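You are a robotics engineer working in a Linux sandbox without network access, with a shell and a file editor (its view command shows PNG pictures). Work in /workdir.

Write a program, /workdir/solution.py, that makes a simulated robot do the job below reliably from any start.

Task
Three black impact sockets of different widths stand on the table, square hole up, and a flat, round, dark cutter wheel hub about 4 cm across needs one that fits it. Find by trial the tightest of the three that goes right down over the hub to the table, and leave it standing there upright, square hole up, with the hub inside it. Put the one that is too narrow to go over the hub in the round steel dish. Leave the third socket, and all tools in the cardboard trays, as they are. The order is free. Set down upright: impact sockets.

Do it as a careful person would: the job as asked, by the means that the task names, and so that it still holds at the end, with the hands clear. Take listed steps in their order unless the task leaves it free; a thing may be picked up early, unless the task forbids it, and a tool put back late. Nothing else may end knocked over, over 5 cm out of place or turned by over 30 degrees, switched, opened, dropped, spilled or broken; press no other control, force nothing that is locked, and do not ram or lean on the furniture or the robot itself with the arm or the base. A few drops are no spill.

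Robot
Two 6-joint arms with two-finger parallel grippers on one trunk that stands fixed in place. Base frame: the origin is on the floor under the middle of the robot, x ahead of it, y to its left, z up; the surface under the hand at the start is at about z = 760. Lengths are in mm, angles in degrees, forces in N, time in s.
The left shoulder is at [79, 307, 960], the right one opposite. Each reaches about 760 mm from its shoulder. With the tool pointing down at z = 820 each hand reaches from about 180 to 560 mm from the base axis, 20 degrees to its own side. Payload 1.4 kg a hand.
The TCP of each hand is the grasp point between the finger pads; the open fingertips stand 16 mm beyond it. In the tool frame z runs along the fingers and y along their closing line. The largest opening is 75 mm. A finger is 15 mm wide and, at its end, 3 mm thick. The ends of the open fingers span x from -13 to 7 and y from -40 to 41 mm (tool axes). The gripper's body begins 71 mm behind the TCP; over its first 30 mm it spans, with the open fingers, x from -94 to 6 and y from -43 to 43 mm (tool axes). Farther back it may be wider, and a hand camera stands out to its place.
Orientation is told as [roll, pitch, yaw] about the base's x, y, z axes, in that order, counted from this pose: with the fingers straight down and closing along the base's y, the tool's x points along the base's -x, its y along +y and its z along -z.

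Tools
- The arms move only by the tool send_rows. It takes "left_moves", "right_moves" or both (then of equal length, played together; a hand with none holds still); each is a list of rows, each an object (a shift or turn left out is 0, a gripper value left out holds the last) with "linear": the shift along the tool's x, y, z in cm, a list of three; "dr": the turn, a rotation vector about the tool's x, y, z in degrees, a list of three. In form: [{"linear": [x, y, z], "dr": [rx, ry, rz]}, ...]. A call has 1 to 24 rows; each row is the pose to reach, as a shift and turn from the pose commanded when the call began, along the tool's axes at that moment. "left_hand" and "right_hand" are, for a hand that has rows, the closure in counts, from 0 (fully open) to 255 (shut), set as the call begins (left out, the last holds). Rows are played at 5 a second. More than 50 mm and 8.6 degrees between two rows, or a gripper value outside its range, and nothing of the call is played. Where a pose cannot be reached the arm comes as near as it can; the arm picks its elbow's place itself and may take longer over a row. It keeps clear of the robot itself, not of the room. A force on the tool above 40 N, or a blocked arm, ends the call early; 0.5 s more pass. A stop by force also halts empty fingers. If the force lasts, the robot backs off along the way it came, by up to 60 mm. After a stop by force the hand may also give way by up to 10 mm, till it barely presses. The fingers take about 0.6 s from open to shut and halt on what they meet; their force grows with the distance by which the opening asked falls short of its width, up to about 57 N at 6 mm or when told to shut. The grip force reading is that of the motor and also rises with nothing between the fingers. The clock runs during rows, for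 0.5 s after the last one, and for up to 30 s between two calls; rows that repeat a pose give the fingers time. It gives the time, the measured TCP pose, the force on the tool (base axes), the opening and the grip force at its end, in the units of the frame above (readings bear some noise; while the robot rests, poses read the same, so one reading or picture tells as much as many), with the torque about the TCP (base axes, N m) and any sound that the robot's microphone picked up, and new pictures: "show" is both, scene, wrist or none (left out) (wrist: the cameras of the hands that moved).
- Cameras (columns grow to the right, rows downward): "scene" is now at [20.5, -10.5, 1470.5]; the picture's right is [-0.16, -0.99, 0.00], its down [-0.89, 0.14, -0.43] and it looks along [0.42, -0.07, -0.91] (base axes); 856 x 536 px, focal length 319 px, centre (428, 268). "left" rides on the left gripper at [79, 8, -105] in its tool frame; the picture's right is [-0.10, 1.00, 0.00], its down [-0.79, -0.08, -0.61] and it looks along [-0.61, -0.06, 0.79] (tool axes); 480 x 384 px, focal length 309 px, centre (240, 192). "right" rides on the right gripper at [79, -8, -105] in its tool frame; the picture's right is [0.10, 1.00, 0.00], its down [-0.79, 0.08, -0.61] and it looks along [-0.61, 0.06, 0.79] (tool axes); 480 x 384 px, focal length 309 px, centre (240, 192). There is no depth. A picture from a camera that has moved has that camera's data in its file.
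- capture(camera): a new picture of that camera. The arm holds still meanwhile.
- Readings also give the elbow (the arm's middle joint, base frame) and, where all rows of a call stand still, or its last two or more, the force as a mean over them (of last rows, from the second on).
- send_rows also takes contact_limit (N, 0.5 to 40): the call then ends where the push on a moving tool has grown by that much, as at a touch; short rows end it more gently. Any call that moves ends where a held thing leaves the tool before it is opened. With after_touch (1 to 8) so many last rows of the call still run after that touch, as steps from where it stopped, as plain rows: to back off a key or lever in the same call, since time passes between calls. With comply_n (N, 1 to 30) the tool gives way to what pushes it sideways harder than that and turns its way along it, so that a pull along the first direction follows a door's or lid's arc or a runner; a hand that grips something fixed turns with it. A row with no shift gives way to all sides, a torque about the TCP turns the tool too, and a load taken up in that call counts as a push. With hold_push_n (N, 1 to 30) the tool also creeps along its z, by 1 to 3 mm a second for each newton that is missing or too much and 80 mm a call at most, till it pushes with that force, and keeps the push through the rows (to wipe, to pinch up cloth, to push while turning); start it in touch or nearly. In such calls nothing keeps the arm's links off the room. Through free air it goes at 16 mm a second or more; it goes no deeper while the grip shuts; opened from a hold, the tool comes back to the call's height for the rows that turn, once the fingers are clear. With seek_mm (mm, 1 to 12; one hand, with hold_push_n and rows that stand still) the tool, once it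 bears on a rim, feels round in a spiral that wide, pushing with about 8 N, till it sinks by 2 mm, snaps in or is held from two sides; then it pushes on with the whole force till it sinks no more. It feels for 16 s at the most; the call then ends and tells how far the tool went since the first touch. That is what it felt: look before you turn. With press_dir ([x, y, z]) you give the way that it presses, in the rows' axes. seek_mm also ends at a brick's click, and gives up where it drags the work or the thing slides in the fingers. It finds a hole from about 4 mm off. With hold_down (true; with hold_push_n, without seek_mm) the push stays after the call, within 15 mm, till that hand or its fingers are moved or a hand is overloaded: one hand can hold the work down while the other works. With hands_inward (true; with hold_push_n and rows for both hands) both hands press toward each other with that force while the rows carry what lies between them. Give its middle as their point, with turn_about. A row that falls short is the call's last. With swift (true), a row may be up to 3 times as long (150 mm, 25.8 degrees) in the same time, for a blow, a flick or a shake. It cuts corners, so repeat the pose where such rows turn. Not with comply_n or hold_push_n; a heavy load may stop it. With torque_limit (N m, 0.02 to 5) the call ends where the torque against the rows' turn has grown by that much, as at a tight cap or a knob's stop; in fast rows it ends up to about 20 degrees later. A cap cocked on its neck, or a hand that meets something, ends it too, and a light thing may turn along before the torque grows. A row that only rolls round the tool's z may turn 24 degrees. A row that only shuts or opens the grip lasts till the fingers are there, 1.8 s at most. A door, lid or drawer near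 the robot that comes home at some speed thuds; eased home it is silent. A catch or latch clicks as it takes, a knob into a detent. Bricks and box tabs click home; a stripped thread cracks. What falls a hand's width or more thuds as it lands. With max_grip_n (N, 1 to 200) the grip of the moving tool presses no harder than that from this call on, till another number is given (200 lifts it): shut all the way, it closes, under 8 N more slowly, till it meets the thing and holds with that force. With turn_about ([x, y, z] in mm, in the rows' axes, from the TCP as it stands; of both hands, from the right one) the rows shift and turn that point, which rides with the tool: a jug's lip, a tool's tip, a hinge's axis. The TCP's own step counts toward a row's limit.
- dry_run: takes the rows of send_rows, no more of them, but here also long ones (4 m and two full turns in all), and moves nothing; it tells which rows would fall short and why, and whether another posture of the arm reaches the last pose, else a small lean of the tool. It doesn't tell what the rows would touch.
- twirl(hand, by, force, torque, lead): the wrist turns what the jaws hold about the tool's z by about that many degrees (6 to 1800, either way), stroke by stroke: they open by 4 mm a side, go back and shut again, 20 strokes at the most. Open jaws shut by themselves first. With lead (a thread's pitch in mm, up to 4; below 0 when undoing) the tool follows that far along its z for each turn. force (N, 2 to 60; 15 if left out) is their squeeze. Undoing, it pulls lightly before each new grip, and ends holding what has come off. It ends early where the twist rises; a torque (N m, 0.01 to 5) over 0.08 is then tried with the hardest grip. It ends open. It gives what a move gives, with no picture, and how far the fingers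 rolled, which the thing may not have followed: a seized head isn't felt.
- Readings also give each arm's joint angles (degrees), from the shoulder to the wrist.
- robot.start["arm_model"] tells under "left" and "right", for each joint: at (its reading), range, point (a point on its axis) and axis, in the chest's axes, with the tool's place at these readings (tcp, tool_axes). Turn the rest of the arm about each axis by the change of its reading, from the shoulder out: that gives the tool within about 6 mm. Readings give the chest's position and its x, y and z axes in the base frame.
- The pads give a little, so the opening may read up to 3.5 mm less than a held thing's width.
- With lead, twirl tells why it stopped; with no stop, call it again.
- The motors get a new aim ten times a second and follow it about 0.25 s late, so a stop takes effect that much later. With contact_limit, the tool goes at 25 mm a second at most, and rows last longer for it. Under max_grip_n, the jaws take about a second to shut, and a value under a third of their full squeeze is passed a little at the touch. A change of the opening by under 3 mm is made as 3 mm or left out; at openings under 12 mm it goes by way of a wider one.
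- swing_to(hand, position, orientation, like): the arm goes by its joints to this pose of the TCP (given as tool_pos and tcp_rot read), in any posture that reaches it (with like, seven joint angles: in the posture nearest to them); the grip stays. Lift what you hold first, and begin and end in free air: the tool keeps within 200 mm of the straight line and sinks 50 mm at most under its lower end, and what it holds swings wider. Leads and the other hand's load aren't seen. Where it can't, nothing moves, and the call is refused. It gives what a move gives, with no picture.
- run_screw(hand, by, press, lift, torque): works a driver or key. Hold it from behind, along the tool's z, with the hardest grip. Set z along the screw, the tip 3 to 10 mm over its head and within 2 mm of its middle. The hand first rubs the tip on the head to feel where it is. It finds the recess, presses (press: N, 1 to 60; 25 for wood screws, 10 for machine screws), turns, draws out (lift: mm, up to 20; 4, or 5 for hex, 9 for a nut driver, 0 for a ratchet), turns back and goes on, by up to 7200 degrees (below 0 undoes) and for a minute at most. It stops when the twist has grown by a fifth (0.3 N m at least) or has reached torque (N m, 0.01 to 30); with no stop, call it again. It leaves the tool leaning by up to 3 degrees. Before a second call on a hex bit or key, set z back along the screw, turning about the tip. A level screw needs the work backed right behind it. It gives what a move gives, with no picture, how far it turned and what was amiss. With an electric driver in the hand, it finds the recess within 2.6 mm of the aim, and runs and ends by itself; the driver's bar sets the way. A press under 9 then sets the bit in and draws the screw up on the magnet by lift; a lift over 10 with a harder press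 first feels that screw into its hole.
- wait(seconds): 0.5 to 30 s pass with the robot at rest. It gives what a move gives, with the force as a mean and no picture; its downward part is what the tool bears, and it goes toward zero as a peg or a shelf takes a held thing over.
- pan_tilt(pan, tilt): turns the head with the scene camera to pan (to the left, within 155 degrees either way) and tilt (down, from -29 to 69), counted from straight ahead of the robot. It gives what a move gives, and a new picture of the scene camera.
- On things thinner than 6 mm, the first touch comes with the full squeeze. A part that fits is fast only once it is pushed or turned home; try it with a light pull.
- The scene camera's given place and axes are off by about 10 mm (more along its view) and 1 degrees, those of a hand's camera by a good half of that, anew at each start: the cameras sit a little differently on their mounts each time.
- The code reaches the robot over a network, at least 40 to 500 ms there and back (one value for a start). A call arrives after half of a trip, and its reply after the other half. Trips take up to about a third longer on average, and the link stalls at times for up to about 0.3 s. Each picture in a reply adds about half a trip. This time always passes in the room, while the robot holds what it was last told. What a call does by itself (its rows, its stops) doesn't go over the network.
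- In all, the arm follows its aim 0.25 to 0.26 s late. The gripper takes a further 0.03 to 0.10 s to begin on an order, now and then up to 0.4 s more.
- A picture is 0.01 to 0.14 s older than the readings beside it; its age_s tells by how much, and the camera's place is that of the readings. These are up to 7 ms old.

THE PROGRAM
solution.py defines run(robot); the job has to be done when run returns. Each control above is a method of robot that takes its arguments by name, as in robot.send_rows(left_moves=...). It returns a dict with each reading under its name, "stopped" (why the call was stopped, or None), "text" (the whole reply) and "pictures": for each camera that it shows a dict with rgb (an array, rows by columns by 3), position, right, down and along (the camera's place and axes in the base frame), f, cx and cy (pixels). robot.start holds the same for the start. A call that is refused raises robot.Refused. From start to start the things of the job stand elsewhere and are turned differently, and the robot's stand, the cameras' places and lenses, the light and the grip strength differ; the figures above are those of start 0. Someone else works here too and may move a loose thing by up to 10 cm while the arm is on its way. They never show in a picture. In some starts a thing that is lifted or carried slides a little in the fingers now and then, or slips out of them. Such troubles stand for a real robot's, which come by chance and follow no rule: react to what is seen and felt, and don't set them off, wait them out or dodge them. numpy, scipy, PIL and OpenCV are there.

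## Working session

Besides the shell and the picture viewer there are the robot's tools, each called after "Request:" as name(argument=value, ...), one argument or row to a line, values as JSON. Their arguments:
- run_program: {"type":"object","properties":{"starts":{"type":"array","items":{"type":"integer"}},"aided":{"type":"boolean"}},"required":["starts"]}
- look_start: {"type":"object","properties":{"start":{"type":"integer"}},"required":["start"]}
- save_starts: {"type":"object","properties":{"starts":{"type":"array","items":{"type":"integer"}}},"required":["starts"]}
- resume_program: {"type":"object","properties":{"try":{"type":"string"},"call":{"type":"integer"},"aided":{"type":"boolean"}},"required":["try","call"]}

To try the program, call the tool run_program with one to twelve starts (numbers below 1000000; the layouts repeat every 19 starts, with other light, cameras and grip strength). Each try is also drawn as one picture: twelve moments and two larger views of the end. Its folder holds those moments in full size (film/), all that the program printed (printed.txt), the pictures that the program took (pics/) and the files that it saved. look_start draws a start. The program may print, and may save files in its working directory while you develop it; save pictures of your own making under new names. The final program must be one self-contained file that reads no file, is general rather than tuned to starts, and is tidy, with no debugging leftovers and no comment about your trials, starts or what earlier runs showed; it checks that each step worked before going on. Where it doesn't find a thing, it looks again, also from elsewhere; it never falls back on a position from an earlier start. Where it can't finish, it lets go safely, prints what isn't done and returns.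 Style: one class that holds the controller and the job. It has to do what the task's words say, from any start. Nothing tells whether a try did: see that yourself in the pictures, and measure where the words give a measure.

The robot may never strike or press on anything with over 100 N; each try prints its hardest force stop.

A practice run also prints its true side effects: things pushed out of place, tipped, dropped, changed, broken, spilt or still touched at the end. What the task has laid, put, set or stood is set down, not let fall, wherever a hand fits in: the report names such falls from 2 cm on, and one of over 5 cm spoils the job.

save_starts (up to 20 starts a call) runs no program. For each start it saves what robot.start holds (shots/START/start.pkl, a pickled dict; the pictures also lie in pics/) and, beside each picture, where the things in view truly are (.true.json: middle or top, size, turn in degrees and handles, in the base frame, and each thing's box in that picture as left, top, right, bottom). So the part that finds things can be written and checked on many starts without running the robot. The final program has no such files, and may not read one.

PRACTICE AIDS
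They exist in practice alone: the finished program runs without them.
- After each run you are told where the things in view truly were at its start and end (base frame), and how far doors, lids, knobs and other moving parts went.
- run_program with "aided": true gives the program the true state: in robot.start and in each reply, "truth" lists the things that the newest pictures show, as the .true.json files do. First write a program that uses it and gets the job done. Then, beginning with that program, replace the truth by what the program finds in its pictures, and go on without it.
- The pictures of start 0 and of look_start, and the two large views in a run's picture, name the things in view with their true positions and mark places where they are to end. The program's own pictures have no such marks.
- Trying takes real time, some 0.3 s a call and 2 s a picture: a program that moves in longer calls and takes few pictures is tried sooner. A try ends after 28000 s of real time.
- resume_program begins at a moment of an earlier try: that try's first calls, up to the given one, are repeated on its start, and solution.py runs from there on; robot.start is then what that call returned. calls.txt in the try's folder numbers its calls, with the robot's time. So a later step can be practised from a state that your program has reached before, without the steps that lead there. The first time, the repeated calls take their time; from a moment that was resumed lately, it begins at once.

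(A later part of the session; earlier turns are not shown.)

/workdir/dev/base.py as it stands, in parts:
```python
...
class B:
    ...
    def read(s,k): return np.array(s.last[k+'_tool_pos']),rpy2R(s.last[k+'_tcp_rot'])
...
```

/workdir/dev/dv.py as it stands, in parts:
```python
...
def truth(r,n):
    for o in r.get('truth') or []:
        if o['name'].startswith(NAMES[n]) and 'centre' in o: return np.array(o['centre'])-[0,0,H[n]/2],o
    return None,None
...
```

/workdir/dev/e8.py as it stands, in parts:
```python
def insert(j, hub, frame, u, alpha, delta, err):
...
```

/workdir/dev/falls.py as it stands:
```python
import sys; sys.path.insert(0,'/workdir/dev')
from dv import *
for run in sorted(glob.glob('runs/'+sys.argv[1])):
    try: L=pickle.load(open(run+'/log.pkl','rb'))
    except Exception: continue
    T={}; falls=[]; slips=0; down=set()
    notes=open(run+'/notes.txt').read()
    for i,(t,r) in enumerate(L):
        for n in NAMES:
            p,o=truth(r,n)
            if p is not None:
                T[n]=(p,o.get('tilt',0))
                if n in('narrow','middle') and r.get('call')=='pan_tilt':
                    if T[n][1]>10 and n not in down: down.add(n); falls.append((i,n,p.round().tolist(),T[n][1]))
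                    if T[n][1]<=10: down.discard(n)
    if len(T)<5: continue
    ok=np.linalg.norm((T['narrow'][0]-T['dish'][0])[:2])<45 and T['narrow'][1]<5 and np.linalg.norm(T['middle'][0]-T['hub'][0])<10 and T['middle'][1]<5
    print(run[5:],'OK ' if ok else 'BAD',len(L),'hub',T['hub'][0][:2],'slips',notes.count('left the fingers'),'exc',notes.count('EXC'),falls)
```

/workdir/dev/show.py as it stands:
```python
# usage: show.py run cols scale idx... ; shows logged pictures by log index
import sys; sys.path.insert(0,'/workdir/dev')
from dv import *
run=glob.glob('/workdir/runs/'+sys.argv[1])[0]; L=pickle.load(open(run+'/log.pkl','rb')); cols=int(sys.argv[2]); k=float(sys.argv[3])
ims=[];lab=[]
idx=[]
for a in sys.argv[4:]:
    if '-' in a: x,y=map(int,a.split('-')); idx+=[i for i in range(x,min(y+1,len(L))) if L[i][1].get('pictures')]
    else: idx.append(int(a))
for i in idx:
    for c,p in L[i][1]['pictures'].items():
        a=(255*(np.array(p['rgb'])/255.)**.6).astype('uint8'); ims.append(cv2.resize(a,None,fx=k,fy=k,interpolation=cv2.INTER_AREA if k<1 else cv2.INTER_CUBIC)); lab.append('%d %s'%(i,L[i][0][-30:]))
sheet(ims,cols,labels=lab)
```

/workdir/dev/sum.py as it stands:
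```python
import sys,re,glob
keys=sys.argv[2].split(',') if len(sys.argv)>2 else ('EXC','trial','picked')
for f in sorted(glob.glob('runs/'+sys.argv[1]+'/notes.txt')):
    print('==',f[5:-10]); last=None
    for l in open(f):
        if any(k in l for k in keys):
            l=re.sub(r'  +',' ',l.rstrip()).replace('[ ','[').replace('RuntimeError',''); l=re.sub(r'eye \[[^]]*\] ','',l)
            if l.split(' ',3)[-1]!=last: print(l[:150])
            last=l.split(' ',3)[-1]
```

Request:
run_program(
  starts=[57,58,59,60,61,62,63,64,65,66],
  aided=true,
)

```text
start 57: the program ran to its end; ended at 246 s after 181 calls; force stops 0; side effects: none; picture: runs/042_start57/film.png
truly, at the start (base frame, mm): large impact socket middle [490.0, 70.0, 788.0], turned -90.0 degrees; cutter wheel hub middle [450.0, -50.0, 767.0], turned -90.0 degrees; loose impact socket middle [510.0, -150.0, 788.0], turned -90.0 degrees; dish top [460.0, -300.0, 774.0], turned -90.0 degrees; giant impact socket middle [450.0, 220.0, 802.0], turned -90.0 degrees; steel parts dish middle [460.0, -300.0, 781.0], turned -90.0 degrees; coin middle [580.0, -240.0, 761.0], turned -90.0 degrees; lot ticket middle [630.0, -330.0, 760.0], turned -90.0 degrees; steel bench block middle [620.0, 250.0, 771.0], turned -90.0 degrees; flat screwdriver middle [695.0, 590.0, 776.0], turned 0.0 degrees; chrome socket middle [700.0, 390.0, 780.0], turned -90.0 degrees
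truly, at the end (base frame, mm): large impact socket middle [458.0, -44.0, 788.0], turned -102.0 degrees; loose impact socket middle [456.0, -301.0, 802.0], turned -108.0 degrees; dish top [460.0, -300.0, 774.0], turned -90.0 degrees; giant impact socket middle [450.0, 220.0, 802.0], turned -90.0 degrees; steel parts dish middle [460.0, -300.0, 781.0], turned -90.0 degrees; steel flat bar middle [400.0, -620.0, 764.0], turned -90.0 degrees; lot ticket middle [630.0, -330.0, 760.0], turned -90.0 degrees; coin middle [580.0, -240.0, 761.0], turned -90.0 degrees; oily rag middle [619.0, -583.0, 761.0], its own corners [[501.0, -463.0, 761.0], [500.0, -701.0, 761.0], [733.0, -706.0, 761.0], [740.0, -466.0, 761.0]], 100% lying open; vice jaw middle [325.0, -810.0, 830.0], slid to 0.0 (shut 0.0, open 80.0); steel bench block middle [620.0, 250.0, 771.0], turned -90.0 degrees; flat screwdriver middle [695.0, 590.0, 776.0], turned 0.0 degrees; chrome socket middle [700.0, 390.0, 780.0], turned -90.0 degrees
truly, parts that move: pliers handle turns from 0 (shut) to 32 (open) degrees: 1.2 at the start, 0.8 to 1.2 on the way, 0.8 at the end; cash box key turns from 0 (shut) to 90 (open) degrees: 0 at the start, 0 to 0 on the way, 0 at the end; vice jaw slides from 0 (shut) to 80 (open) mm: 0 at the start, 0 to 0 on the way, 0 at the end
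Done: the narrowest socket stands in the dish, the next one over the hub.

start 58: the program ran to its end; ended at 190 s after 185 calls; force stops 0; side effects: none; picture: runs/042_start58/film.png
truly, at the start (base frame, mm): large impact socket middle [490.0, 70.0, 788.0], turned -90.0 degrees; cutter wheel hub middle [450.0, -50.0, 767.0], turned -90.0 degrees; loose impact socket middle [510.0, -150.0, 788.0], turned -90.0 degrees; dish top [460.0, -300.0, 774.0], turned -90.0 degrees; giant impact socket middle [450.0, 220.0, 802.0], turned -90.0 degrees; steel parts dish middle [460.0, -300.0, 781.0], turned -90.0 degrees; coin middle [580.0, -240.0, 761.0], turned -90.0 degrees; lot ticket middle [630.0, -330.0, 760.0], turned -90.0 degrees; steel bench block middle [620.0, 250.0, 771.0], turned -90.0 degrees; steel flat bar middle [400.0, -620.0, 764.0], turned -90.0 degrees; flat screwdriver middle [695.0, 590.0, 776.0], turned 0.0 degrees; chrome socket middle [700.0, 390.0, 780.0], turned -90.0 degrees
truly, at the end (base frame, mm): large impact socket middle [456.0, -46.0, 788.0], turned -103.0 degrees; loose impact socket middle [463.0, -298.0, 802.0], turned -108.0 degrees; dish top [460.0, -300.0, 774.0], turned -90.0 degrees; giant impact socket middle [450.0, 220.0, 802.0], turned -90.0 degrees; steel parts dish middle [460.0, -300.0, 781.0], turned -90.0 degrees; steel flat bar middle [400.0, -620.0, 764.0], turned -90.0 degrees; lot ticket middle [630.0, -330.0, 760.0], turned -90.0 degrees; coin middle [580.0, -240.0, 761.0], turned -90.0 degrees; oily rag middle [619.0, -583.0, 761.0], its own corners [[501.0, -463.0, 761.0], [500.0, -701.0, 761.0], [733.0, -706.0, 761.0], [740.0, -466.0, 761.0]], 100% lying open; steel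 bench block middle [620.0, 250.0, 771.0], turned -90.0 degrees; vice jaw middle [325.0, -810.0, 830.0], slid to 0.0 (shut 0.0, open 80.0); flat screwdriver middle [695.0, 590.0, 776.0], turned 0.0 degrees; chrome socket middle [700.0, 390.0, 780.0], turned -90.0 degrees; vice screw bar middle [251.0, -810.0, 806.0], turned to 0.0 degrees (shut 0.0, open 200.0)
truly, parts that move: vice jaw slides from 0 (shut) to 80 (open) mm: 0 at the start, 0 to 0 on the way, 0 at the end; pliers handle turns from 0 (shut) to 32 (open) degrees: 1.2 at the start, 0.8 to 1.2 on the way, 0.8 at the end; cash box key turns from 0 (shut) to 90 (open) degrees: 0 at the start, 0 to 0 on the way, 0 at the end; vice screw bar turns from 0 (shut) to 200 (open) degrees: 0 at the start, 0 to 0 on the way, 0 at the end
Done: the narrowest socket stands in the dish, the next one over the hub.

start 59: the program ran to its end; ended at 558 s after 518 calls; force stops 0; side effects: none; picture: runs/042_start59/film.png
truly, at the start (base frame, mm): large impact socket middle [690.0, 170.0, 788.0], turned -90.0 degrees; cutter wheel hub middle [650.0, 50.0, 767.0], turned -90.0 degrees; loose impact socket middle [710.0, -50.0, 788.0], turned -90.0 degrees; dish top [660.0, -200.0, 774.0], turned -90.0 degrees; giant impact socket middle [650.0, 320.0, 802.0], turned -90.0 degrees; steel parts dish middle [660.0, -200.0, 781.0], turned -90.0 degrees
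truly, at the end (base frame, mm): large impact socket middle [660.0, 47.0, 788.0], turned -147.0 degrees; loose impact socket middle [659.0, -200.0, 802.0], turned -89.0 degrees; dish top [660.0, -200.0, 774.0], turned -90.0 degrees; giant impact socket middle [650.0, 320.0, 802.0], turned -90.0 degrees; vice screw bar middle [451.0, -710.0, 806.0], turned to 0.0 degrees (shut 0.0, open 200.0); steel flat bar middle [600.0, -520.0, 764.0], turned -90.0 degrees; vice jaw middle [525.0, -710.0, 830.0], slid to 0.0 (shut 0.0, open 80.0)
truly, parts that move: vice jaw slides from 0 (shut) to 80 (open) mm: 0 at the start, 0 to 0 on the way, 0 at the end; vice screw bar turns from 0 (shut) to 200 (open) degrees: 0 at the start, 0 to 0 on the way, 0 at the end; pliers handle turns from 0 (shut) to 32 (open) degrees: 1.2 at the start, 1.2 to 1.2 on the way, 1.2 at the end; cash box key turns from 0 (shut) to 90 (open) degrees: 0 at the start, 0 to 0 on the way, 0 at the end
Starting over: there is no free place for the narrow socket
Starting over: the socket left the fingers
Starting over: the narrow socket is not where it was
Starting over: the socket left the fingers
Done: the narrowest socket stands in the dish, the next one over the hub.

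start 60: the program ran to its end; ended at 219 s after 237 calls; force stops 0; side effects: none; picture: runs/042_start60/film.png
truly, at the start (base frame, mm): large impact socket middle [540.0, 220.0, 788.0], turned -90.0 degrees; cutter wheel hub middle [500.0, 100.0, 767.0], turned -90.0 degrees; loose impact socket middle [560.0, 0.0, 788.0], turned -90.0 degrees; dish top [510.0, -150.0, 774.0], turned -90.0 degrees; giant impact socket middle [500.0, 370.0, 802.0], turned -90.0 degrees; steel parts dish middle [510.0, -150.0, 781.0], turned -90.0 degrees; coin middle [630.0, -90.0, 761.0], turned -90.0 degrees; steel bench block middle [670.0, 400.0, 771.0], turned -90.0 degrees; lot ticket middle [680.0, -180.0, 760.0], turned -90.0 degrees; steel flat bar middle [450.0, -470.0, 764.0], turned -90.0 degrees
truly, at the end (base frame, mm): large impact socket middle [511.0, 94.0, 788.0], turned -111.0 degrees; loose impact socket middle [518.0, -154.0, 802.0], turned -104.0 degrees; dish top [510.0, -150.0, 774.0], turned -90.0 degrees; giant impact socket middle [500.0, 370.0, 802.0], turned -90.0 degrees; steel flat bar middle [450.0, -470.0, 764.0], turned -90.0 degrees; vice jaw middle [375.0, -660.0, 830.0], slid to 0.0 (shut 0.0, open 80.0); vice screw bar middle [301.0, -660.0, 806.0], turned to 0.0 degrees (shut 0.0, open 200.0); oil sprayer trigger middle [623.0, -680.0, 985.0], turned to -0.0 degrees (shut 0.0, open 20.0); steel bench block middle [670.0, 400.0, 771.0], turned -90.0 degrees; steel parts dish middle [510.0, -150.0, 781.0], turned -90.0 degrees; oily rag middle [669.0, -433.0, 761.0], its own corners [[551.0, -313.0, 761.0], [550.0, -551.0, 761.0], [783.0, -556.0, 761.0], [790.0, -316.0, 761.0]], 100% lying open; oil sprayer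 middle [660.0, -680.0, 895.0], turned 0.0 degrees
truly, parts that move: vice jaw slides from 0 (shut) to 80 (open) mm: 0 at the start, 0 to 0 on the way, 0 at the end; vice screw bar turns from 0 (shut) to 200 (open) degrees: 0 at the start, 0 to 0 on the way, 0 at the end; oil sprayer trigger turns from 0 (shut) to 20 (open) degrees: -0 at the start, -0 to -0 on the way, -0 at the end; pliers handle turns from 0 (shut) to 32 (open) degrees: 1.2 at the start, 1.2 to 1.2 on the way, 1.2 at the end
Starting over: the socket left the fingers
Done: the narrowest socket stands in the dish, the next one over the hub.

start 61: the program ran to its end; ended at 184 s after 201 calls; force stops 0; side effects: none; picture: runs/042_start61/film.png
truly, at the start (base frame, mm): large impact socket middle [540.0, 120.0, 788.0], turned -90.0 degrees; cutter wheel hub middle [500.0, 0.0, 767.0], turned -90.0 degrees; loose impact socket middle [560.0, -100.0, 788.0], turned -90.0 degrees; dish top [510.0, -250.0, 774.0], turned -90.0 degrees; giant impact socket middle [500.0, 270.0, 802.0], turned -90.0 degrees; steel parts dish middle [510.0, -250.0, 781.0], turned -90.0 degrees; coin middle [630.0, -190.0, 761.0], turned -90.0 degrees; lot ticket middle [680.0, -280.0, 760.0], turned -90.0 degrees; steel flat bar middle [450.0, -570.0, 764.0], turned -90.0 degrees
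truly, at the end (base frame, mm): large impact socket middle [509.0, 5.0, 788.0], turned -102.0 degrees; loose impact socket middle [508.0, -247.0, 802.0], turned -113.0 degrees; dish top [510.0, -250.0, 774.0], turned -90.0 degrees; giant impact socket middle [500.0, 270.0, 802.0], turned -90.0 degrees; steel flat bar middle [450.0, -570.0, 764.0], turned -90.0 degrees; steel parts dish middle [510.0, -250.0, 781.0], turned -90.0 degrees; vice jaw middle [375.0, -760.0, 830.0], slid to 0.0 (shut 0.0, open 80.0); vice screw bar middle [301.0, -760.0, 806.0], turned to 0.0 degrees (shut 0.0, open 200.0); oil sprayer trigger middle [623.0, -780.0, 985.0], turned to -0.0 degrees (shut 0.0, open 20.0); oily rag middle [669.0, -533.0, 761.0], its own corners [[551.0, -413.0, 761.0], [550.0, -651.0, 761.0], [783.0, -656.0, 761.0], [790.0, -416.0, 761.0]], 100% lying open; steel bench block middle [670.0, 300.0, 771.0], turned -90.0 degrees
truly, parts that move: oil sprayer trigger turns from 0 (shut) to 20 (open) degrees: -0 at the start, -0 to -0 on the way, -0 at the end; vice jaw slides from 0 (shut) to 80 (open) mm: 0 at the start, 0 to 0 on the way, 0 at the end; vice screw bar turns from 0 (shut) to 200 (open) degrees: 0 at the start, 0 to 0 on the way, 0 at the end; pliers handle turns from 0 (shut) to 32 (open) degrees: 1.2 at the start, 0.8 to 1.2 on the way, 0.8 at the end; cash box key turns from 0 (shut) to 90 (open) degrees: 0 at the start, 0 to 0 on the way, 0 at the end
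Starting over: the narrow socket is not where it was
Done: the narrowest socket stands in the dish, the next one over the hub.

start 62: the program ran to its end; ended at 159 s after 177 calls; force stops 0; side effects: none; picture: runs/042_start62/film.png
truly, at the start (base frame, mm): large impact socket middle [490.0, 120.0, 788.0], turned -90.0 degrees; cutter wheel hub middle [450.0, 0.0, 767.0], turned -90.0 degrees; loose impact socket middle [510.0, -100.0, 788.0], turned -90.0 degrees; dish top [460.0, -250.0, 774.0], turned -90.0 degrees; giant impact socket middle [450.0, 270.0, 802.0], turned -90.0 degrees; steel parts dish middle [460.0, -250.0, 781.0], turned -90.0 degrees; coin middle [580.0, -190.0, 761.0], turned -90.0 degrees; lot ticket middle [630.0, -280.0, 760.0], turned -90.0 degrees; steel flat bar middle [400.0, -570.0, 764.0], turned -90.0 degrees; steel bench block middle [620.0, 300.0, 771.0], turned -90.0 degrees
truly, at the end (base frame, mm): large impact socket middle [462.0, 6.0, 788.0], turned -103.0 degrees; loose impact socket middle [458.0, -252.0, 802.0], turned -98.0 degrees; dish top [460.0, -250.0, 774.0], turned -90.0 degrees; giant impact socket middle [450.0, 270.0, 802.0], turned -90.0 degrees; steel flat bar middle [400.0, -570.0, 764.0], turned -90.0 degrees; steel parts dish middle [460.0, -250.0, 781.0], turned -90.0 degrees; vice jaw middle [325.0, -760.0, 830.0], slid to 0.0 (shut 0.0, open 80.0); steel bench block middle [620.0, 300.0, 771.0], turned -90.0 degrees; oily rag middle [619.0, -533.0, 761.0], its own corners [[501.0, -413.0, 761.0], [500.0, -651.0, 761.0], [733.0, -656.0, 761.0], [740.0, -416.0, 761.0]], 100% lying open; lot ticket middle [630.0, -280.0, 760.0], turned -90.0 degrees; chrome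 socket middle [700.0, 440.0, 780.0], turned -90.0 degrees; coin middle [580.0, -190.0, 761.0], turned -90.0 degrees
truly, parts that move: pliers handle turns from 0 (shut) to 32 (open) degrees: 1.2 at the start, 0.8 to 1.2 on the way, 0.8 at the end; cash box key turns from 0 (shut) to 90 (open) degrees: 0 at the start, 0 to 0 on the way, 0 at the end; oil sprayer trigger turns from 0 (shut) to 20 (open) degrees: -0 at the start, -0 to -0 on the way, -0 at the end; vice jaw slides from 0 (shut) to 80 (open) mm: 0 at the start, 0 to 0 on the way, 0 at the end
Done: the narrowest socket stands in the dish, the next one over the hub.

start 63: the program ran to its end; ended at 173 s after 198 calls; force stops 0; side effects: none; picture: runs/042_start63/film.png
truly, at the start (base frame, mm): large impact socket middle [590.0, 270.0, 788.0], turned -90.0 degrees; cutter wheel hub middle [550.0, 150.0, 767.0], turned -90.0 degrees; loose impact socket middle [610.0, 50.0, 788.0], turned -90.0 degrees; dish top [560.0, -100.0, 774.0], turned -90.0 degrees; giant impact socket middle [550.0, 420.0, 802.0], turned -90.0 degrees; steel parts dish middle [560.0, -100.0, 781.0], turned -90.0 degrees
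truly, at the end (base frame, mm): large impact socket middle [562.0, 144.0, 788.0], turned -105.0 degrees; loose impact socket middle [560.0, -104.0, 802.0], turned -106.0 degrees; dish top [560.0, -100.0, 774.0], turned -90.0 degrees; giant impact socket middle [550.0, 420.0, 802.0], turned -90.0 degrees; vice jaw middle [426.0, -610.0, 830.0], slid to 0.0 (shut 0.0, open 80.0); vice screw bar middle [351.0, -610.0, 806.0], turned to 0.0 degrees (shut 0.0, open 200.0); steel flat bar middle [500.0, -420.0, 764.0], turned -90.0 degrees; oil sprayer trigger middle [673.0, -630.0, 985.0], turned to -0.0 degrees (shut 0.0, open 20.0)
truly, parts that move: vice jaw slides from 0 (shut) to 80 (open) mm: 0 at the start, 0 to 0 on the way, 0 at the end; vice screw bar turns from 0 (shut) to 200 (open) degrees: 0 at the start, 0 to 0 on the way, 0 at the end; oil sprayer trigger turns from 0 (shut) to 20 (open) degrees: -0 at the start, -0 to -0 on the way, -0 at the end; pliers handle turns from 0 (shut) to 32 (open) degrees: 1.2 at the start, 1.2 to 1.2 on the way, 1.2 at the end
Done: the narrowest socket stands in the dish, the next one over the hub.

start 64: the program ran to its end; ended at 234 s after 257 calls; force stops 0; side effects: none; picture: runs/042_start64/film.png
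truly, at the start (base frame, mm): large impact socket middle [540.0, 70.0, 788.0], turned -90.0 degrees; cutter wheel hub middle [500.0, -50.0, 767.0], turned -90.0 degrees; loose impact socket middle [560.0, -150.0, 788.0], turned -90.0 degrees; dish top [510.0, -300.0, 774.0], turned -90.0 degrees; giant impact socket middle [500.0, 220.0, 802.0], turned -90.0 degrees; steel parts dish middle [510.0, -300.0, 781.0], turned -90.0 degrees; coin middle [630.0, -240.0, 761.0], turned -90.0 degrees; lot ticket middle [680.0, -330.0, 760.0], turned -90.0 degrees
truly, at the end (base frame, mm): large impact socket middle [514.0, -43.0, 788.0], turned -105.0 degrees; loose impact socket middle [517.0, -297.0, 802.0], turned -109.0 degrees; dish top [510.0, -300.0, 774.0], turned -90.0 degrees; giant impact socket middle [500.0, 220.0, 802.0], turned -90.0 degrees; steel parts dish middle [510.0, -300.0, 781.0], turned -90.0 degrees; steel flat bar middle [450.0, -620.0, 764.0], turned -90.0 degrees; vice jaw middle [375.0, -810.0, 830.0], slid to 0.0 (shut 0.0, open 80.0); vice screw bar middle [301.0, -810.0, 806.0], turned to 0.0 degrees (shut 0.0, open 200.0)
truly, parts that move: vice jaw slides from 0 (shut) to 80 (open) mm: 0 at the start, 0 to 0 on the way, 0 at the end; vice screw bar turns from 0 (shut) to 200 (open) degrees: 0 at the start, 0 to 0 on the way, 0 at the end; pliers handle turns from 0 (shut) to 32 (open) degrees: 1.2 at the start, 0.8 to 1.2 on the way, 0.8 at the end
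Starting over: the narrow socket is not where it was
Starting over: the socket left the fingers
Done: the narrowest socket stands in the dish, the next one over the hub.

start 65: the program ran to its end; ended at 429 s after 401 calls; force stops 0; side effects: none; picture: runs/042_start65/film.png
truly, at the start (base frame, mm): large impact socket middle [690.0, 70.0, 788.0], turned -90.0 degrees; cutter wheel hub middle [650.0, -50.0, 767.0], turned -90.0 degrees; loose impact socket middle [710.0, -150.0, 788.0], turned -90.0 degrees; dish top [660.0, -300.0, 774.0], turned -90.0 degrees; giant impact socket middle [650.0, 220.0, 802.0], turned -90.0 degrees
truly, at the end (base frame, mm): large impact socket middle [651.0, -49.0, 788.0], turned -103.0 degrees; cutter wheel hub middle [651.0, -49.0, 767.0], turned -90.0 degrees; loose impact socket middle [653.0, -303.0, 802.0], turned -101.0 degrees; dish top [660.0, -300.0, 774.0], turned -90.0 degrees; giant impact socket middle [650.0, 220.0, 802.0], turned -90.0 degrees; steel flat bar middle [600.0, -620.0, 764.0], turned -90.0 degrees; steel parts dish middle [660.0, -300.0, 781.0], turned -90.0 degrees
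truly, parts that move: pliers handle turns from 0 (shut) to 32 (open) degrees: 1.2 at the start, 1.2 to 1.2 on the way, 1.2 at the end; cash box key turns from 0 (shut) to 90 (open) degrees: 0 at the start, 0 to 0 on the way, 0 at the end; vice jaw slides from 0 (shut) to 80 (open) mm: 0 at the start, 0 to 0 on the way, 0 at the end; vice screw bar turns from 0 (shut) to 200 (open) degrees: 0 at the start, 0 to 0 on the way, 0 at the end
Starting over: the middle socket does not go down over the hub
Done: the narrowest socket stands in the dish, the next one over the hub.

start 66: the program ran to its end; ended at 168 s after 195 calls; force stops 0; side effects: none; picture: runs/042_start66/film.png
truly, at the start (base frame, mm): large impact socket middle [490.0, 270.0, 788.0], turned -90.0 degrees; cutter wheel hub middle [450.0, 150.0, 767.0], turned -90.0 degrees; loose impact socket middle [510.0, 50.0, 788.0], turned -90.0 degrees; dish top [460.0, -100.0, 774.0], turned -90.0 degrees; giant impact socket middle [450.0, 420.0, 802.0], turned -90.0 degrees; steel parts dish middle [460.0, -100.0, 781.0], turned -90.0 degrees; coin middle [580.0, -40.0, 761.0], turned -90.0 degrees; steel bench block middle [620.0, 450.0, 771.0], turned -90.0 degrees; lot ticket middle [630.0, -130.0, 760.0], turned -90.0 degrees
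truly, at the end (base frame, mm): large impact socket middle [460.0, 146.0, 788.0], turned -106.0 degrees; loose impact socket middle [462.0, -106.0, 802.0], turned -105.0 degrees; dish top [460.0, -100.0, 774.0], turned -90.0 degrees; giant impact socket middle [450.0, 420.0, 802.0], turned -90.0 degrees; vice jaw middle [325.0, -610.0, 830.0], slid to 0.0 (shut 0.0, open 80.0); steel flat bar middle [400.0, -420.0, 764.0], turned -90.0 degrees; vice screw bar middle [251.0, -610.0, 806.0], turned to 0.0 degrees (shut 0.0, open 200.0); oil sprayer trigger middle [573.0, -630.0, 985.0], turned to -0.0 degrees (shut 0.0, open 20.0); oil sprayer middle [610.0, -630.0, 895.0], turned 0.0 degrees; steel bench block middle [620.0, 450.0, 771.0], turned -90.0 degrees; oily rag middle [619.0, -383.0, 761.0], its own corners [[501.0, -263.0, 761.0], [500.0, -501.0, 761.0], [733.0, -506.0, 761.0], [740.0, -266.0, 761.0]], 100% lying open
truly, parts that move: oil sprayer trigger turns from 0 (shut) to 20 (open) degrees: -0 at the start, -0 to -0 on the way, -0 at the end; vice screw bar turns from 0 (shut) to 200 (open) degrees: 0 at the start, 0 to 0 on the way, 0 at the end; vice jaw slides from 0 (shut) to 80 (open) mm: 0 at the start, 0 to 0 on the way, 0 at the end
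Done: the narrowest socket stands in the dish, the next one over the hub.
```

```bash
cd /workdir; python dev/falls.py '042*'; python dev/sum.py '042_start59' EXC,first,gripped,plan,survey,trial,stood,put\ down,slide | cut -c1-220; python dev/sum.py '042_start65' EXC,first,gripped,plan,trial,stood,put\ down,slide,hub\ rel | cut -c1-220
```

```text
042_start57 OK  182 hub [459. -44.] slips 0 exc 0 []
042_start58 OK  186 hub [456. -46.] slips 0 exc 0 []
042_start59 OK  519 hub [661.  46.] slips 2 exc 4 []
042_start60 OK  238 hub [512.  94.] slips 1 exc 1 []
042_start61 OK  202 hub [509.   6.] slips 0 exc 1 []
042_start62 OK  178 hub [462.   6.] slips 0 exc 0 []
042_start63 OK  199 hub [563. 144.] slips 0 exc 0 []
042_start64 OK  258 hub [514. -44.] slips 1 exc 2 []
042_start65 OK  402 hub [651. -49.] slips 0 exc 0 []
042_start66 OK  196 hub [460. 146.] slips 0 exc 0 []
== 042_start59
 10 10.8 survey {'dish': [19.0, 5.0, 0.0], 'wide': [17.0, 1.0, 0.0], 'middle': [14.0, 1.0, 0.0], 'narrow': [16.0, 2.0, 0.0], 'hub': [15.0, 1.0, 0.0]}
 10 10.8 plan right pitch 64 [21, None, None]
 19 23.5 first right narrow axis [-0.0 0.0 100.0] bias [-13.3 3.9 -1.9] true [710.0 -50.0 760.0] 0
 19 23.5 plan right pitch 61 [21, None, None]
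 38 44.4 gripped right head 21 axis [-87.6 -1.1 -48.3] w 45.0 q3 49
 61 67.8 stood True aim [621.3 -23.3 762.6] true {'middle': ([690.0, 170.0, 760.0], 0), 'narrow': ([616.0, -24.0, 760.0], 0)}
 72 79.9 survey {'dish': [18.0, 4.0, 0.0], 'wide': [17.0, 1.0, 0.0], 'middle': [15.0, 1.0, 0.0], 'narrow': [16.0, 1.0, 0.0], 'hub': [17.0, 1.0, 0.0]}
 72 79.9 plan left pitch 48 [-29, -22, None]
 81 91.7 first left narrow axis [0.0 -0.0 100.0] bias [-10.3 -6.6 -1.0] true [616.0 -24.0 760.0] 0
 81 91.7 plan left pitch 44 [-29, -22, None]
 99 111.2 gripped left head -29 axis [-69.0 0.1 -72.4] w 48.1 q3 48
135 143.6 trial False [5.9 -2.1 13.9] true [656.0 49.0 774.0] 1 hub [659.0 47.0 760.0]
135 143.6 EXC /set_aside ('there is no free place for the narrow socket')
141 151.1 put down [616.7 55.4 842.7] [23.9 51.9 70.7 11.7 91.0 1.1]
153 163.6 survey {'dish': [18.0, 4.0, 0.0], 'wide': [17.0, 1.0, 0.0], 'middle': [15.0, 1.0, 0.0], 'narrow': [27.0, 2.0, -14.0], 'hub': [8.0, 4.0, 0.0]
153 163.6 plan left pitch 52 [-2, None]
162 175.4 first left narrow axis [0.0 -0.0 100.0] bias [-22.4 -3.9 14.9] true [655.0 49.0 774.0] 0
162 175.4 plan left pitch 48 [-2, None]
180 194.5 gripped left head -2 axis [-73.7 -0.1 -67.6] w 47.8 q3 51
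202 216.0 stood True aim [607.7 -27.7 779.5] true {'middle': ([690.0, 170.0, 760.0], 0), 'narrow': ([596.0, -14.0, 760.0], 0)}
214 229.3 survey {'dish': [18.0, 4.0, 0.0], 'wide': [17.0, 1.0, 0.0], 'middle': [15.0, 1.0, 0.0], 'narrow': [17.0, 1.0, 0.0], 'hub': [15.0, 1.0, 0.0]}
214 229.3 plan right pitch 44 [27, 10]
223 240.7 first right narrow axis [0.0 -0.0 100.0] bias [-12.5 5.4 -1.0] true [596.0 -14.0 760.0] 0
223 240.7 plan right pitch 44 [27, 10]
244 263.1 gripped right head 27 axis [-68.9 -0.4 -72.4] w 48.4 q3 68
252 272.4 EXC /put_in_dish/carry/skim/move/swing ('the socket left the fingers')
263 283.9 survey {'dish': [18.0, 4.0, 0.0], 'wide': [17.0, 1.0, 0.0], 'middle': [15.0, 1.0, 0.0], 'narrow': [16.0, 1.0, 0.0], 'hub': [16.0, 1.0, 0.0]}
263 283.9 plan right pitch 44 [25, 10]
271 293.9 first right narrow axis [-0.0 0.0 100.0] bias [-14.1 4.6 -3.7] true [592.0 -49.0 760.0] 0
271 293.9 plan right pitch 44 [25, 10]
275 298.3 EXC /pick/grip ('the narrow socket is not where it was')
284 308.6 survey {'dish': [18.0, 4.0, 0.0], 'wide': [17.0, 1.0, 0.0], 'middle': [15.0, 1.0, 0.0], 'narrow': [16.0, 2.0, 0.0], 'hub': [16.0, 1.0, 0.0]}
284 308.6 plan right pitch 55 [24, 10]
293 320.0 first right narrow axis [-0.0 -0.0 100.0] bias [-12.5 4.4 -2.2] true [664.0 -23.0 760.0] 0
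293 320.0 plan right pitch 55 [24, 10]
311 339.3 gripped right head 24 axis [-82.4 -0.6 -56.7] w 45.0 q3 58
345 373.7 stood True aim [663.6 -202.6 775.3] true {'middle': ([690.0, 170.0, 760.0], 0), 'narrow': ([659.0, -200.0, 774.0], 0)}
355 387.5 survey {'dish': [20.0, 4.0, 0.0], 'wide': [17.0, 1.0, 0.0], 'middle': [15.0, 1.0, 0.0], 'narrow': [19.0, 2.0, -0.0], 'hub': [15.0, 1.0, 0.0]
355 387.5 plan left pitch 48 [-11, -42]
363 397.8 first left middle axis [-0.0 0.0 100.0] bias [-4.5 -1.5 -1.2] true [690.0 170.0 760.0] 0
363 397.8 plan left pitch 52 [-11, -42]
385 421.3 gripped left head -11 axis [-78.5 -0.2 -61.9] w 57.7 q3 65
394 432.1 EXC /try_on_hub/find_hub/carry/skim/move/swing ('the socket left the fingers')
409 447.5 survey {'dish': [20.0, 4.0, 0.0], 'wide': [17.0, 1.0, 0.0], 'middle': [16.0, 2.0, 0.0], 'narrow': [19.0, 2.0, -0.0], 'hub': [16.0, 1.0, 0.0]
409 447.5 plan left pitch 52 [-16, -42]
418 459.4 first left middle axis [-0.0 0.0 100.0] bias [-5.7 -5.7 0.0] true [693.0 106.0 760.0] 0
418 459.4 plan left pitch 52 [-16, -42]
440 482.6 gripped left head -16 axis [-78.4 -0.2 -62.1] w 57.7 q3 54
479 518.1 trial True [1.4 -1.9 6.7] true [661.0 48.0 767.0] 1 hub [661.0 47.0 760.0]
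479 518.1 slide [12.0 -4.0 0.0]
502 540.6 stood True aim [663.8 34.2 766.6] true {'middle': ([660.0, 47.0, 760.0], 0), 'narrow': ([659.0, -200.0, 774.0], 0)}
518 557.4 survey {'dish': [20.0, 4.0, 0.0], 'wide': [17.0, 1.0, 0.0], 'middle': [17.0, 2.0, 0.0], 'narrow': [19.0, 2.0, -0.0], 'hub': [14.0, 2.0, 0.0]
== 042_start65
 12 12.9 plan right pitch 48 [14, 24, 0]
 20 24.6 first right narrow axis [-0.0 -0.0 100.0] bias [17.3 2.0 -15.4] true [710.0 -150.0 760.0] 0
 20 24.6 plan right pitch 55 [14, 24, 0]
 38 45.9 gripped right head 14 axis [-82.3 -0.1 -56.8] w 45.6 q3 43
 47 54.7 hub rel [10.8 -63.8 -3.6] true [5.9 -65.0 -3.0]
 54 61.6 hub rel [-7.7 -1.2 15.7] true [-8.9 -1.8 16.2]
 57 64.4 hub rel [-3.3 1.1 18.1] true [-4.6 0.4 18.2]
 60 67.2 hub rel [-3.6 -3.3 7.0] true [-4.8 -3.5 7.2]
 63 70.0 hub rel [-2.6 -2.7 7.7] true [-3.8 -3.6 8.2]
 66 72.9 hub rel [-2.5 -2.6 7.9] true [-3.8 -3.5 8.2]
 69 75.7 hub rel [-2.4 -2.6 7.9] true [-3.8 -2.6 8.2]
 76 82.6 trial False [6.4 2.1 15.1] true [655.0 -49.0 775.0] 1 hub [650.0 -50.0 760.0]
111 119.3 stood True aim [660.3 -300.5 760.5] true {'middle': ([690.0, 70.0, 760.0], 0), 'narrow': ([653.0, -303.0, 774.0], 0)}
122 134.6 plan left pitch 52 [-20, -31]
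131 147.0 first left middle axis [-0.0 0.0 100.0] bias [21.9 -8.2 1.8] true [690.0 70.0 760.0] 0
131 147.0 plan left pitch 55 [-20, -31]
150 168.2 gripped left head -20 axis [-81.6 -0.3 -57.8] w 56.8 q3 57
159 176.2 hub rel [14.6 59.0 2.0] true [16.3 59.7 1.0]
166 183.0 hub rel [-1.6 1.6 8.9] true [-2.2 2.2 8.2]
173 190.4 trial False [2.9 -2.5 12.8] true [652.0 -50.0 774.0] 1 hub [650.0 -50.0 760.0]
183 200.4 hub rel [11.9 59.1 7.3] true [13.9 60.0 7.0]
189 206.3 hub rel [-0.6 4.0 10.9] true [-1.2 4.3 10.2]
192 209.2 hub rel [-2.8 3.4 10.5] true [-3.1 4.3 10.2]
195 212.0 hub rel [-3.0 3.2 8.8] true [-3.9 4.2 8.2]
203 220.4 trial False [3.5 -3.2 14.3] true [653.0 -52.0 775.0] 0 hub [650.0 -50.0 760.0]
213 230.7 hub rel [11.4 57.5 8.6] true [12.9 59.0 8.0]
219 236.5 hub rel [0.8 5.0 11.9] true [0.1 5.2 11.2]
222 239.3 hub rel [-3.5 3.8 9.3] true [-4.1 4.2 9.2]
225 242.1 hub rel [-2.0 1.5 12.2] true [-3.0 2.1 12.2]
228 244.8 hub rel [-2.2 1.4 11.0] true [-2.9 2.1 10.2]
231 247.6 hub rel [-3.5 1.9 9.2] true [-4.0 3.2 9.2]
234 250.3 hub rel [-4.0 2.0 8.8] true [-5.0 3.2 8.2]
242 259.0 trial False [4.3 -3.1 13.7] true [653.0 -52.0 774.0] 1 hub [650.0 -50.0 760.0]
253 270.3 hub rel [11.4 59.3 9.2] true [13.0 60.1 9.0]
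258 275.2 hub rel [-0.7 4.5 9.2] true [-1.1 5.3 8.2]
261 277.9 hub rel [-2.3 4.7 9.5] true [-3.1 5.3 9.2]
264 280.7 hub rel [-3.0 2.6 9.8] true [-4.0 3.3 9.2]
267 283.4 hub rel [-3.8 2.5 8.4] true [-4.1 3.2 8.2]
275 292.0 trial False [2.3 -2.7 14.0] true [652.0 -51.0 774.0] 0 hub [650.0 -50.0 760.0]
308 327.3 stood True aim [615.7 17.3 767.4] true {'middle': ([614.0, 25.0, 760.0], 0), 'narrow': ([653.0, -303.0, 774.0], 0)}
318 339.0 plan right pitch 52 [31, 24]
327 350.9 first right middle axis [0.0 -0.0 100.0] bias [20.6 -3.2 -10.0] true [614.0 25.0 760.0] 0
327 350.9 plan right pitch 52 [31, 24]
346 372.4 gripped right head 31 axis [-78.9 -0.5 -61.4] w 56.4 q3 55
355 380.6 hub rel [-42.5 45.9 -2.3] true [-41.9 46.9 -2.0]
362 387.6 hub rel [-2.4 -3.1 17.7] true [-3.8 -3.5 17.2]
365 390.4 hub rel [-2.4 -3.2 17.3] true [-3.8 -4.5 17.2]
368 393.2 hub rel [-3.2 -1.2 9.9] true [-4.8 -2.5 10.2]
371 395.9 hub rel [-3.8 -1.3 9.0] true [-4.9 -1.6 9.2]
378 403.0 trial True [1.0 1.3 2.9] true [649.0 -50.0 762.0] 0 hub [650.0 -50.0 760.0]
378 403.0 slide [1.3 5.8 0.0]
391 416.8 stood True aim [661.6 -47.7 748.0] true {'middle': ([651.0, -49.0, 760.0], 0), 'narrow': ([653.0, -303.0, 774.0], 0)}
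```

```bash
cd /workdir; cat dev/tr.py; python dev/tr.py 042_start65 left middle 164-174 194-204 | cut -c1-200; python dev/show.py 042_start59 1 1.4 72
```

```text
import sys; sys.path.insert(0,'/workdir/dev')
from dv import *
L=pickle.load(open(glob.glob('/workdir/runs/'+sys.argv[1])[0]+'/log.pkl','rb')); side=sys.argv[2]; n=sys.argv[3]
for a in sys.argv[4:]:
    x,y=map(int,a.split('-'))
    for i in range(x,y+1):
        t,r=L[i]; p,o=truth(r,n)
        print(i,r.get('t'),t[-26:],r.get('call')[:5],r.get(side+'_tool_pos'),r.get(side+'_tcp_rot'),r.get(side+'_gripper_width'),r.get(side+'_grasp_force'),None if p is None else (o['centre'],o.get('tilt')),str(r.get('stopped') or '')[:40])
164 181.8 on_hub/over_hub/move/swing swing [646.0, -55.7, 836.2] [-2.8, -62.6, -28.7] 56.8 49.7 ([645.0, -46.0, 810.0], 5) 
165 183.0 /try_on_hub/track_hub/look wait [645.6, -55.9, 836.5] [-2.7, -63.0, -28.8] 56.8 50.0 ([645.0, -46.0, 810.0], 6) 
166 None /try_on_hub/track_hub/look captu None None None None ([645.0, -46.0, 810.0], 6) 
167 184.7 on_hub/over_hub/move/swing swing [644.0, -55.2, 828.9] [-2.9, -63.5, -28.7] 56.8 49.7 ([643.0, -45.0, 804.0], 6) 
168 185.7 on_hub/over_hub/move/swing swing [646.8, -57.6, 835.9] [-2.8, -63.9, -28.7] 56.8 49.9 ([647.0, -47.0, 812.0], 7) 
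169 186.7 on_hub/over_hub/move/swing swing [650.2, -59.7, 834.9] [-2.8, -64.2, -28.7] 56.8 50.5 ([651.0, -49.0, 810.0], 7) 
170 187.7 on_hub/over_hub/move/swing swing [651.4, -60.4, 830.6] [-2.8, -60.9, -28.7] 56.8 49.7 ([651.0, -50.0, 806.0], 4) 
171 188.8 on_hub/over_hub/move/swing swing [653.2, -61.6, 826.8] [-2.5, -57.7, -29.0] 56.8 49.9 ([652.0, -50.0, 802.0], 1) 
172 190.4 /try_on_hub/look wait [653.2, -61.7, 826.6] [-2.5, -57.7, -29.0] 56.8 49.6 ([652.0, -50.0, 802.0], 1) 
173 None /try_on_hub/look captu None None None None ([652.0, -50.0, 802.0], 1) 
174 192.6 on_hub/find_hub/carry/look wait [653.2, -61.7, 826.5] [-2.5, -57.7, -29.0] 56.8 50.4 ([652.0, -51.0, 802.0], 1) 
194 212.0 /try_on_hub/track_hub/look wait [643.6, -54.8, 835.4] [-2.3, -63.0, -29.2] 56.8 49.9 ([643.0, -44.0, 810.0], 6) 
195 None /try_on_hub/track_hub/look captu None None None None ([643.0, -44.0, 810.0], 6) 
196 213.4 on_hub/over_hub/move/swing swing [644.1, -56.0, 836.2] [-2.7, -63.4, -28.7] 56.8 49.8 ([644.0, -45.0, 812.0], 7) 
197 214.5 on_hub/over_hub/move/swing swing [646.8, -57.7, 834.8] [-2.7, -63.3, -28.8] 56.8 49.5 ([647.0, -47.0, 810.0], 7) 
198 215.5 on_hub/over_hub/move/swing swing [651.1, -60.6, 836.9] [-2.5, -63.9, -28.8] 56.8 49.7 ([652.0, -50.0, 812.0], 7) 
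199 216.6 on_hub/over_hub/move/swing swing [651.0, -61.3, 830.5] [-2.3, -60.1, -29.0] 56.8 49.5 ([651.0, -51.0, 806.0], 3) 
200 217.6 on_hub/over_hub/move/swing swing [652.3, -62.7, 828.4] [-2.4, -58.8, -28.9] 56.8 50.1 ([652.0, -52.0, 804.0], 2) 
201 218.6 on_hub/over_hub/move/swing swing [653.7, -63.0, 826.6] [-2.3, -56.9, -29.0] 56.8 50.1 ([653.0, -52.0, 803.0], 0) 
202 220.4 /try_on_hub/look wait [653.8, -63.2, 827.1] [-2.3, -56.9, -29.0] 56.8 49.9 ([653.0, -52.0, 803.0], 0) 
203 None /try_on_hub/look captu None None None None ([653.0, -52.0, 803.0], 0) 
204 222.6 on_hub/find_hub/carry/look wait [653.8, -63.2, 827.0] [-2.3, -56.9, -29.0] 56.8 49.7 ([653.0, -52.0, 803.0], 0) 
```

View /tmp/m.png

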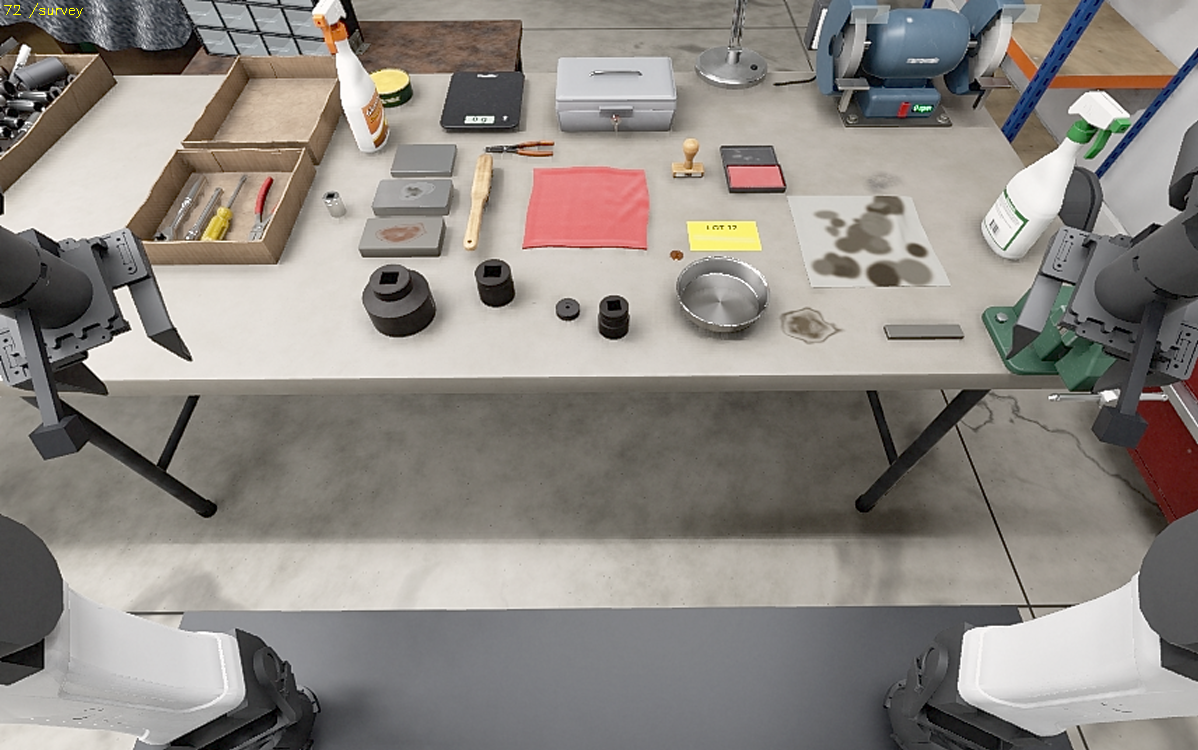

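```bash
cd /workdir; cat > dev/hookstat.py <<'EOF'
import sys; sys.path.insert(0,'/workdir/dev')
from dv import *; import re
rows=[]
for run in sorted(glob.glob('/workdir/runs/'+sys.argv[1])):
    try: L=pickle.load(open(run+'/log.pkl','rb')); notes=open(run+'/notes.txt').read().split('\n')
    except Exception: continue
    for l in notes:
        m=re.match(r'\s*(\d+)\s+\S+ trial (\w+)',l)
        if not m: continue
        i=int(m.group(1)); h=L[i][1].get('held')
        if not h or h['name']!=sys.argv[2] or 'truth' not in L[i][1]: continue
        j=i-2; ks=[]
        while 'over_hub' in L[j][0]: ks.append(j); j-=1
        ks=[k for k in ks[::-1] if 'arm' in L[k][1]]
        side=L[ks[0]][1]['side']; hub=truth(L[j][1],'hub')[0]
        if hub is None: continue
        fr=L[j][1]['pose'][1]; w=fr[:,2]*[1,1,0]; w/=np.linalg.norm(w); B=np.array([w,np.cross([0,0,1],w),[0,0,1]]); out=''
        for k in [j]+ks:
            p,o=truth(L[k][1],h['name'])
            if p is None: out+=' |      -     '; continue
            d=B@(p-hub-[0,0,14])+[28*np.sin(np.radians(o.get('tilt',0))),0,0]; out+=' |%3.0f%3.0f%4.0f'%tuple(d)
        print(run.split('/')[-1][:13].ljust(13),'%3d'%i,side[0],'e%3d'%L[ks[0]][1]['meas'][2],m.group(2)[0],out)
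EOF
python dev/hookstat.py '04*' middle;  python dev/hookstat.py '03[1-9]*' middle
```

```text
040_start4    239 l e104 T  | -7 -1   7 | -6 -1   0 | -2 -0  -1 |  1 -0  -3 |  1 -1  -7 | -1 -1 -11
041_start2    281 l e 63 F  | -4 -0   6 | -2  1   4 |  0  1   6 |  5  0   6 |  7  1   2 |  8  1   1
041_start2    319 l e 64 T  | -3  0   7 | -3  1   0 | -2  1  -1 |  3  0  -3 |  2  1  -6 |  2  2 -11
042_start57   159 l e111 T  | -7  0   8 | -6  0  -1 | -3 -0  -1 |  2  0  -2 |  1 -1  -6 |  0  0 -10
042_start58   163 l e110 T  | -6 -1   6 | -6 -1  -1 | -2 -0   0 |  1 -1  -2 |  1 -1  -5 | -1 -1  -9
042_start59   479 l e 69 T  | -5  0   8 | -4 -0   5 | -2  0   2 |  3  1   2 |  2  0  -3 |  1  1  -7
042_start60   215 l e121 T  | -6  0   6 | -4  0  -1 |  0  0  -1 |  3  0  -4 |  3 -0  -6 |  2  0 -10
042_start61   179 l e105 T  | -4  0   8 | -5  1   0 | -2  0  -1 |  2  0  -2 |  0  0  -7 |  0  0 -11
042_start62   156 l e118 T  | -5 -1   6 | -5 -1  -1 | -3 -1  -2 |  3 -1  -2 |  2 -1  -6 |  1 -1  -9
042_start63   176 l e109 T  | -6 -2   7 | -4 -2   1 | -3 -2   0 |  3 -2  -2 |  1 -1  -6 |  1 -2 -11
042_start64   233 l e 96 T  | -5 -1   6 | -4 -0  -1 | -2  0  -2 |  3  0  -2 |  3  1  -7 |  2  1 -11
042_start65   173 l e 63 F  | -3  1   8 | -6  1   2 | -1  1  10 |  4  1   8 |  3  1   4 |  2  1   0
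042_start65   203 l e 63 F  | -6  2   8 | -4  1  10 | -1  1   8 |  5  1  10 |  3 -0   4 |  4 -0   1
042_start65   242 l e 62 F  | -7  0   8 | -5 -0   5 | -3  0   3 |  2 -1   3 |  3 -0   1 |  4 -0   0
042_start65   275 l e 62 F  | -6  1   8 | -3 -1   9 | -2 -0   6 |  5 -0   7 |  3 -0   4 |  2  0   0
042_start65   378 r e 71 T  | -6  1   9 | -6  1   0 | -3  1  -1 |  1 -0  -2 |  1  0  -7 | -1  0 -12
042_start66   173 l e137 T  | -6  1   5 | -5  0  -1 | -2  1  -2 |  3  0  -2 |  2 -1  -7 |  1 -1 -10
031_start14   479 r e123 F  | -6 -3   8 | -5 -4   1 | -3 -4  -1 |  2 -4  -1 |  4 -4  -2 |  4 -5  -2
031_start14   501 r e123 T  | -7 -4   5 | -6 -3   1 | -3 -4   0 |  1 -4   0 |  1 -4  -2 | -1 -4  -7
032_start46   219 r e 65 T  | -7 -1   7 | -6 -0   0 | -5 -0  -1 |  1 -0  -1 | -1 -0  -8 |  1 -0  -8
033_start49   119 l e 89 T  | -4  0   6 | -4  0  -1 | -0  1  -1 |  2  0  -2 |  1  1  -7 |  0  0 -10
034_start13   407 l e116 T  | -7 -1   5 | -5 -1  -1 | -2 -1  -2 |  2 -1  -3 |  1 -1  -8 |  1  0 -13
035_start7    267 l e 97 T  | -5 -0   8 | -4  0   1 | -1 -0  -1 |  2  0  -2 |  1  0  -6 | -0  1 -10
036_start4    243 l e105 T  | -5 -1   7 | -4 -1   0 | -2 -1  -1 |  3 -1  -2 |  3 -1  -6 |  1 -1 -10
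037_start15   170 l e 82 T  | -5 -0   6 | -3 -1   2 | -1 -1  -1 |  4 -1  -1 |  3 -1  -6 |  1 -1 -10
037_start2    231 l e 63 T  | -5  0   7 | -3 -0   1 | -2 -1  -2 |  4  0  -2 |  3  0  -6 |  2  0  -9
037_start21   677 l e 65 T  | -5 -1   5 | -4 -1   0 | -2 -1  -1 |  4 -0  -3 |  2 -0  -7 |  3 -0 -11
037_start3    269 l e120 T  | -5 -0   6 | -6  1  -1 | -0  1  -1 |  2  1  -3 |  1  0  -6 |  0  0 -10
037_start40   284 l e 70 T  | -5 -1   8 | -6 -0  -1 | -3 -0  -1 |  2 -0  -3 |  1 -0  -6 |  1 -1 -11
037_start8    283 r e 70 T  | -7 -1   8 | -7  1  -1 | -4  1  -1 |  2  2  -1 | -0  2  -6 | -1  1 -10
037_start9    173 l e134 T  | -4  1   5 | -4  1  -1 |  1  0  -1 |  2 -0  -4 |  3 -1  -7 |  3 -0 -11
038_start21   465 l e 74 T  | -7  0   9 | -7  0   1 | -4  1   0 |  1 -0   0 | -1  1  -5 | -1  1  -8
039_start11   375 l e 96 T  | -7 -0   6 | -5  0   0 | -3  0  -1 |  2  0  -2 | -1 -0  -6 | -1 -1 -10
039_start12   535 l e103 T  | -4 -1   7 | -4 -1   0 | -2 -1  -1 |  3  0  -2 |  2 -1  -7 |  2 -0 -12
039_start4    583 l e 87 F  |-98-13  54 |-97-13  50 |-95-10  49 |-94-10  46 |-94-13  42 |-93-11  42
039_start4    642 l e 87 F  |-98-15  53 |-98-15  48 |-97-14  45 |-93-12  46 |-95-13  42 |-93-13  43
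039_start4    695 l e 87 F  |-98-14  53 |-98-15  48 |-96-11  47 |-93-10  47 |-94-12  42 |-92-12  43
039_start8    250 l e 60 F  | -6 -1   4 | -4  0   5 | -0  0   7 |  5  1   8 |  4  0   2 |  3  1   0
039_start8    285 l e 58 F  | -7  0   6 | -5 -0   6 | -1  0   5 |  6  0   8 |  4  0   2 |  4 -0   0
039_start8    331 l e 54 T  |  0 -1  16 | -8 -1  -1 | -4 -1   4 | -0 -1  -1 | -1 -0  -4 | -4 -0  -7
```

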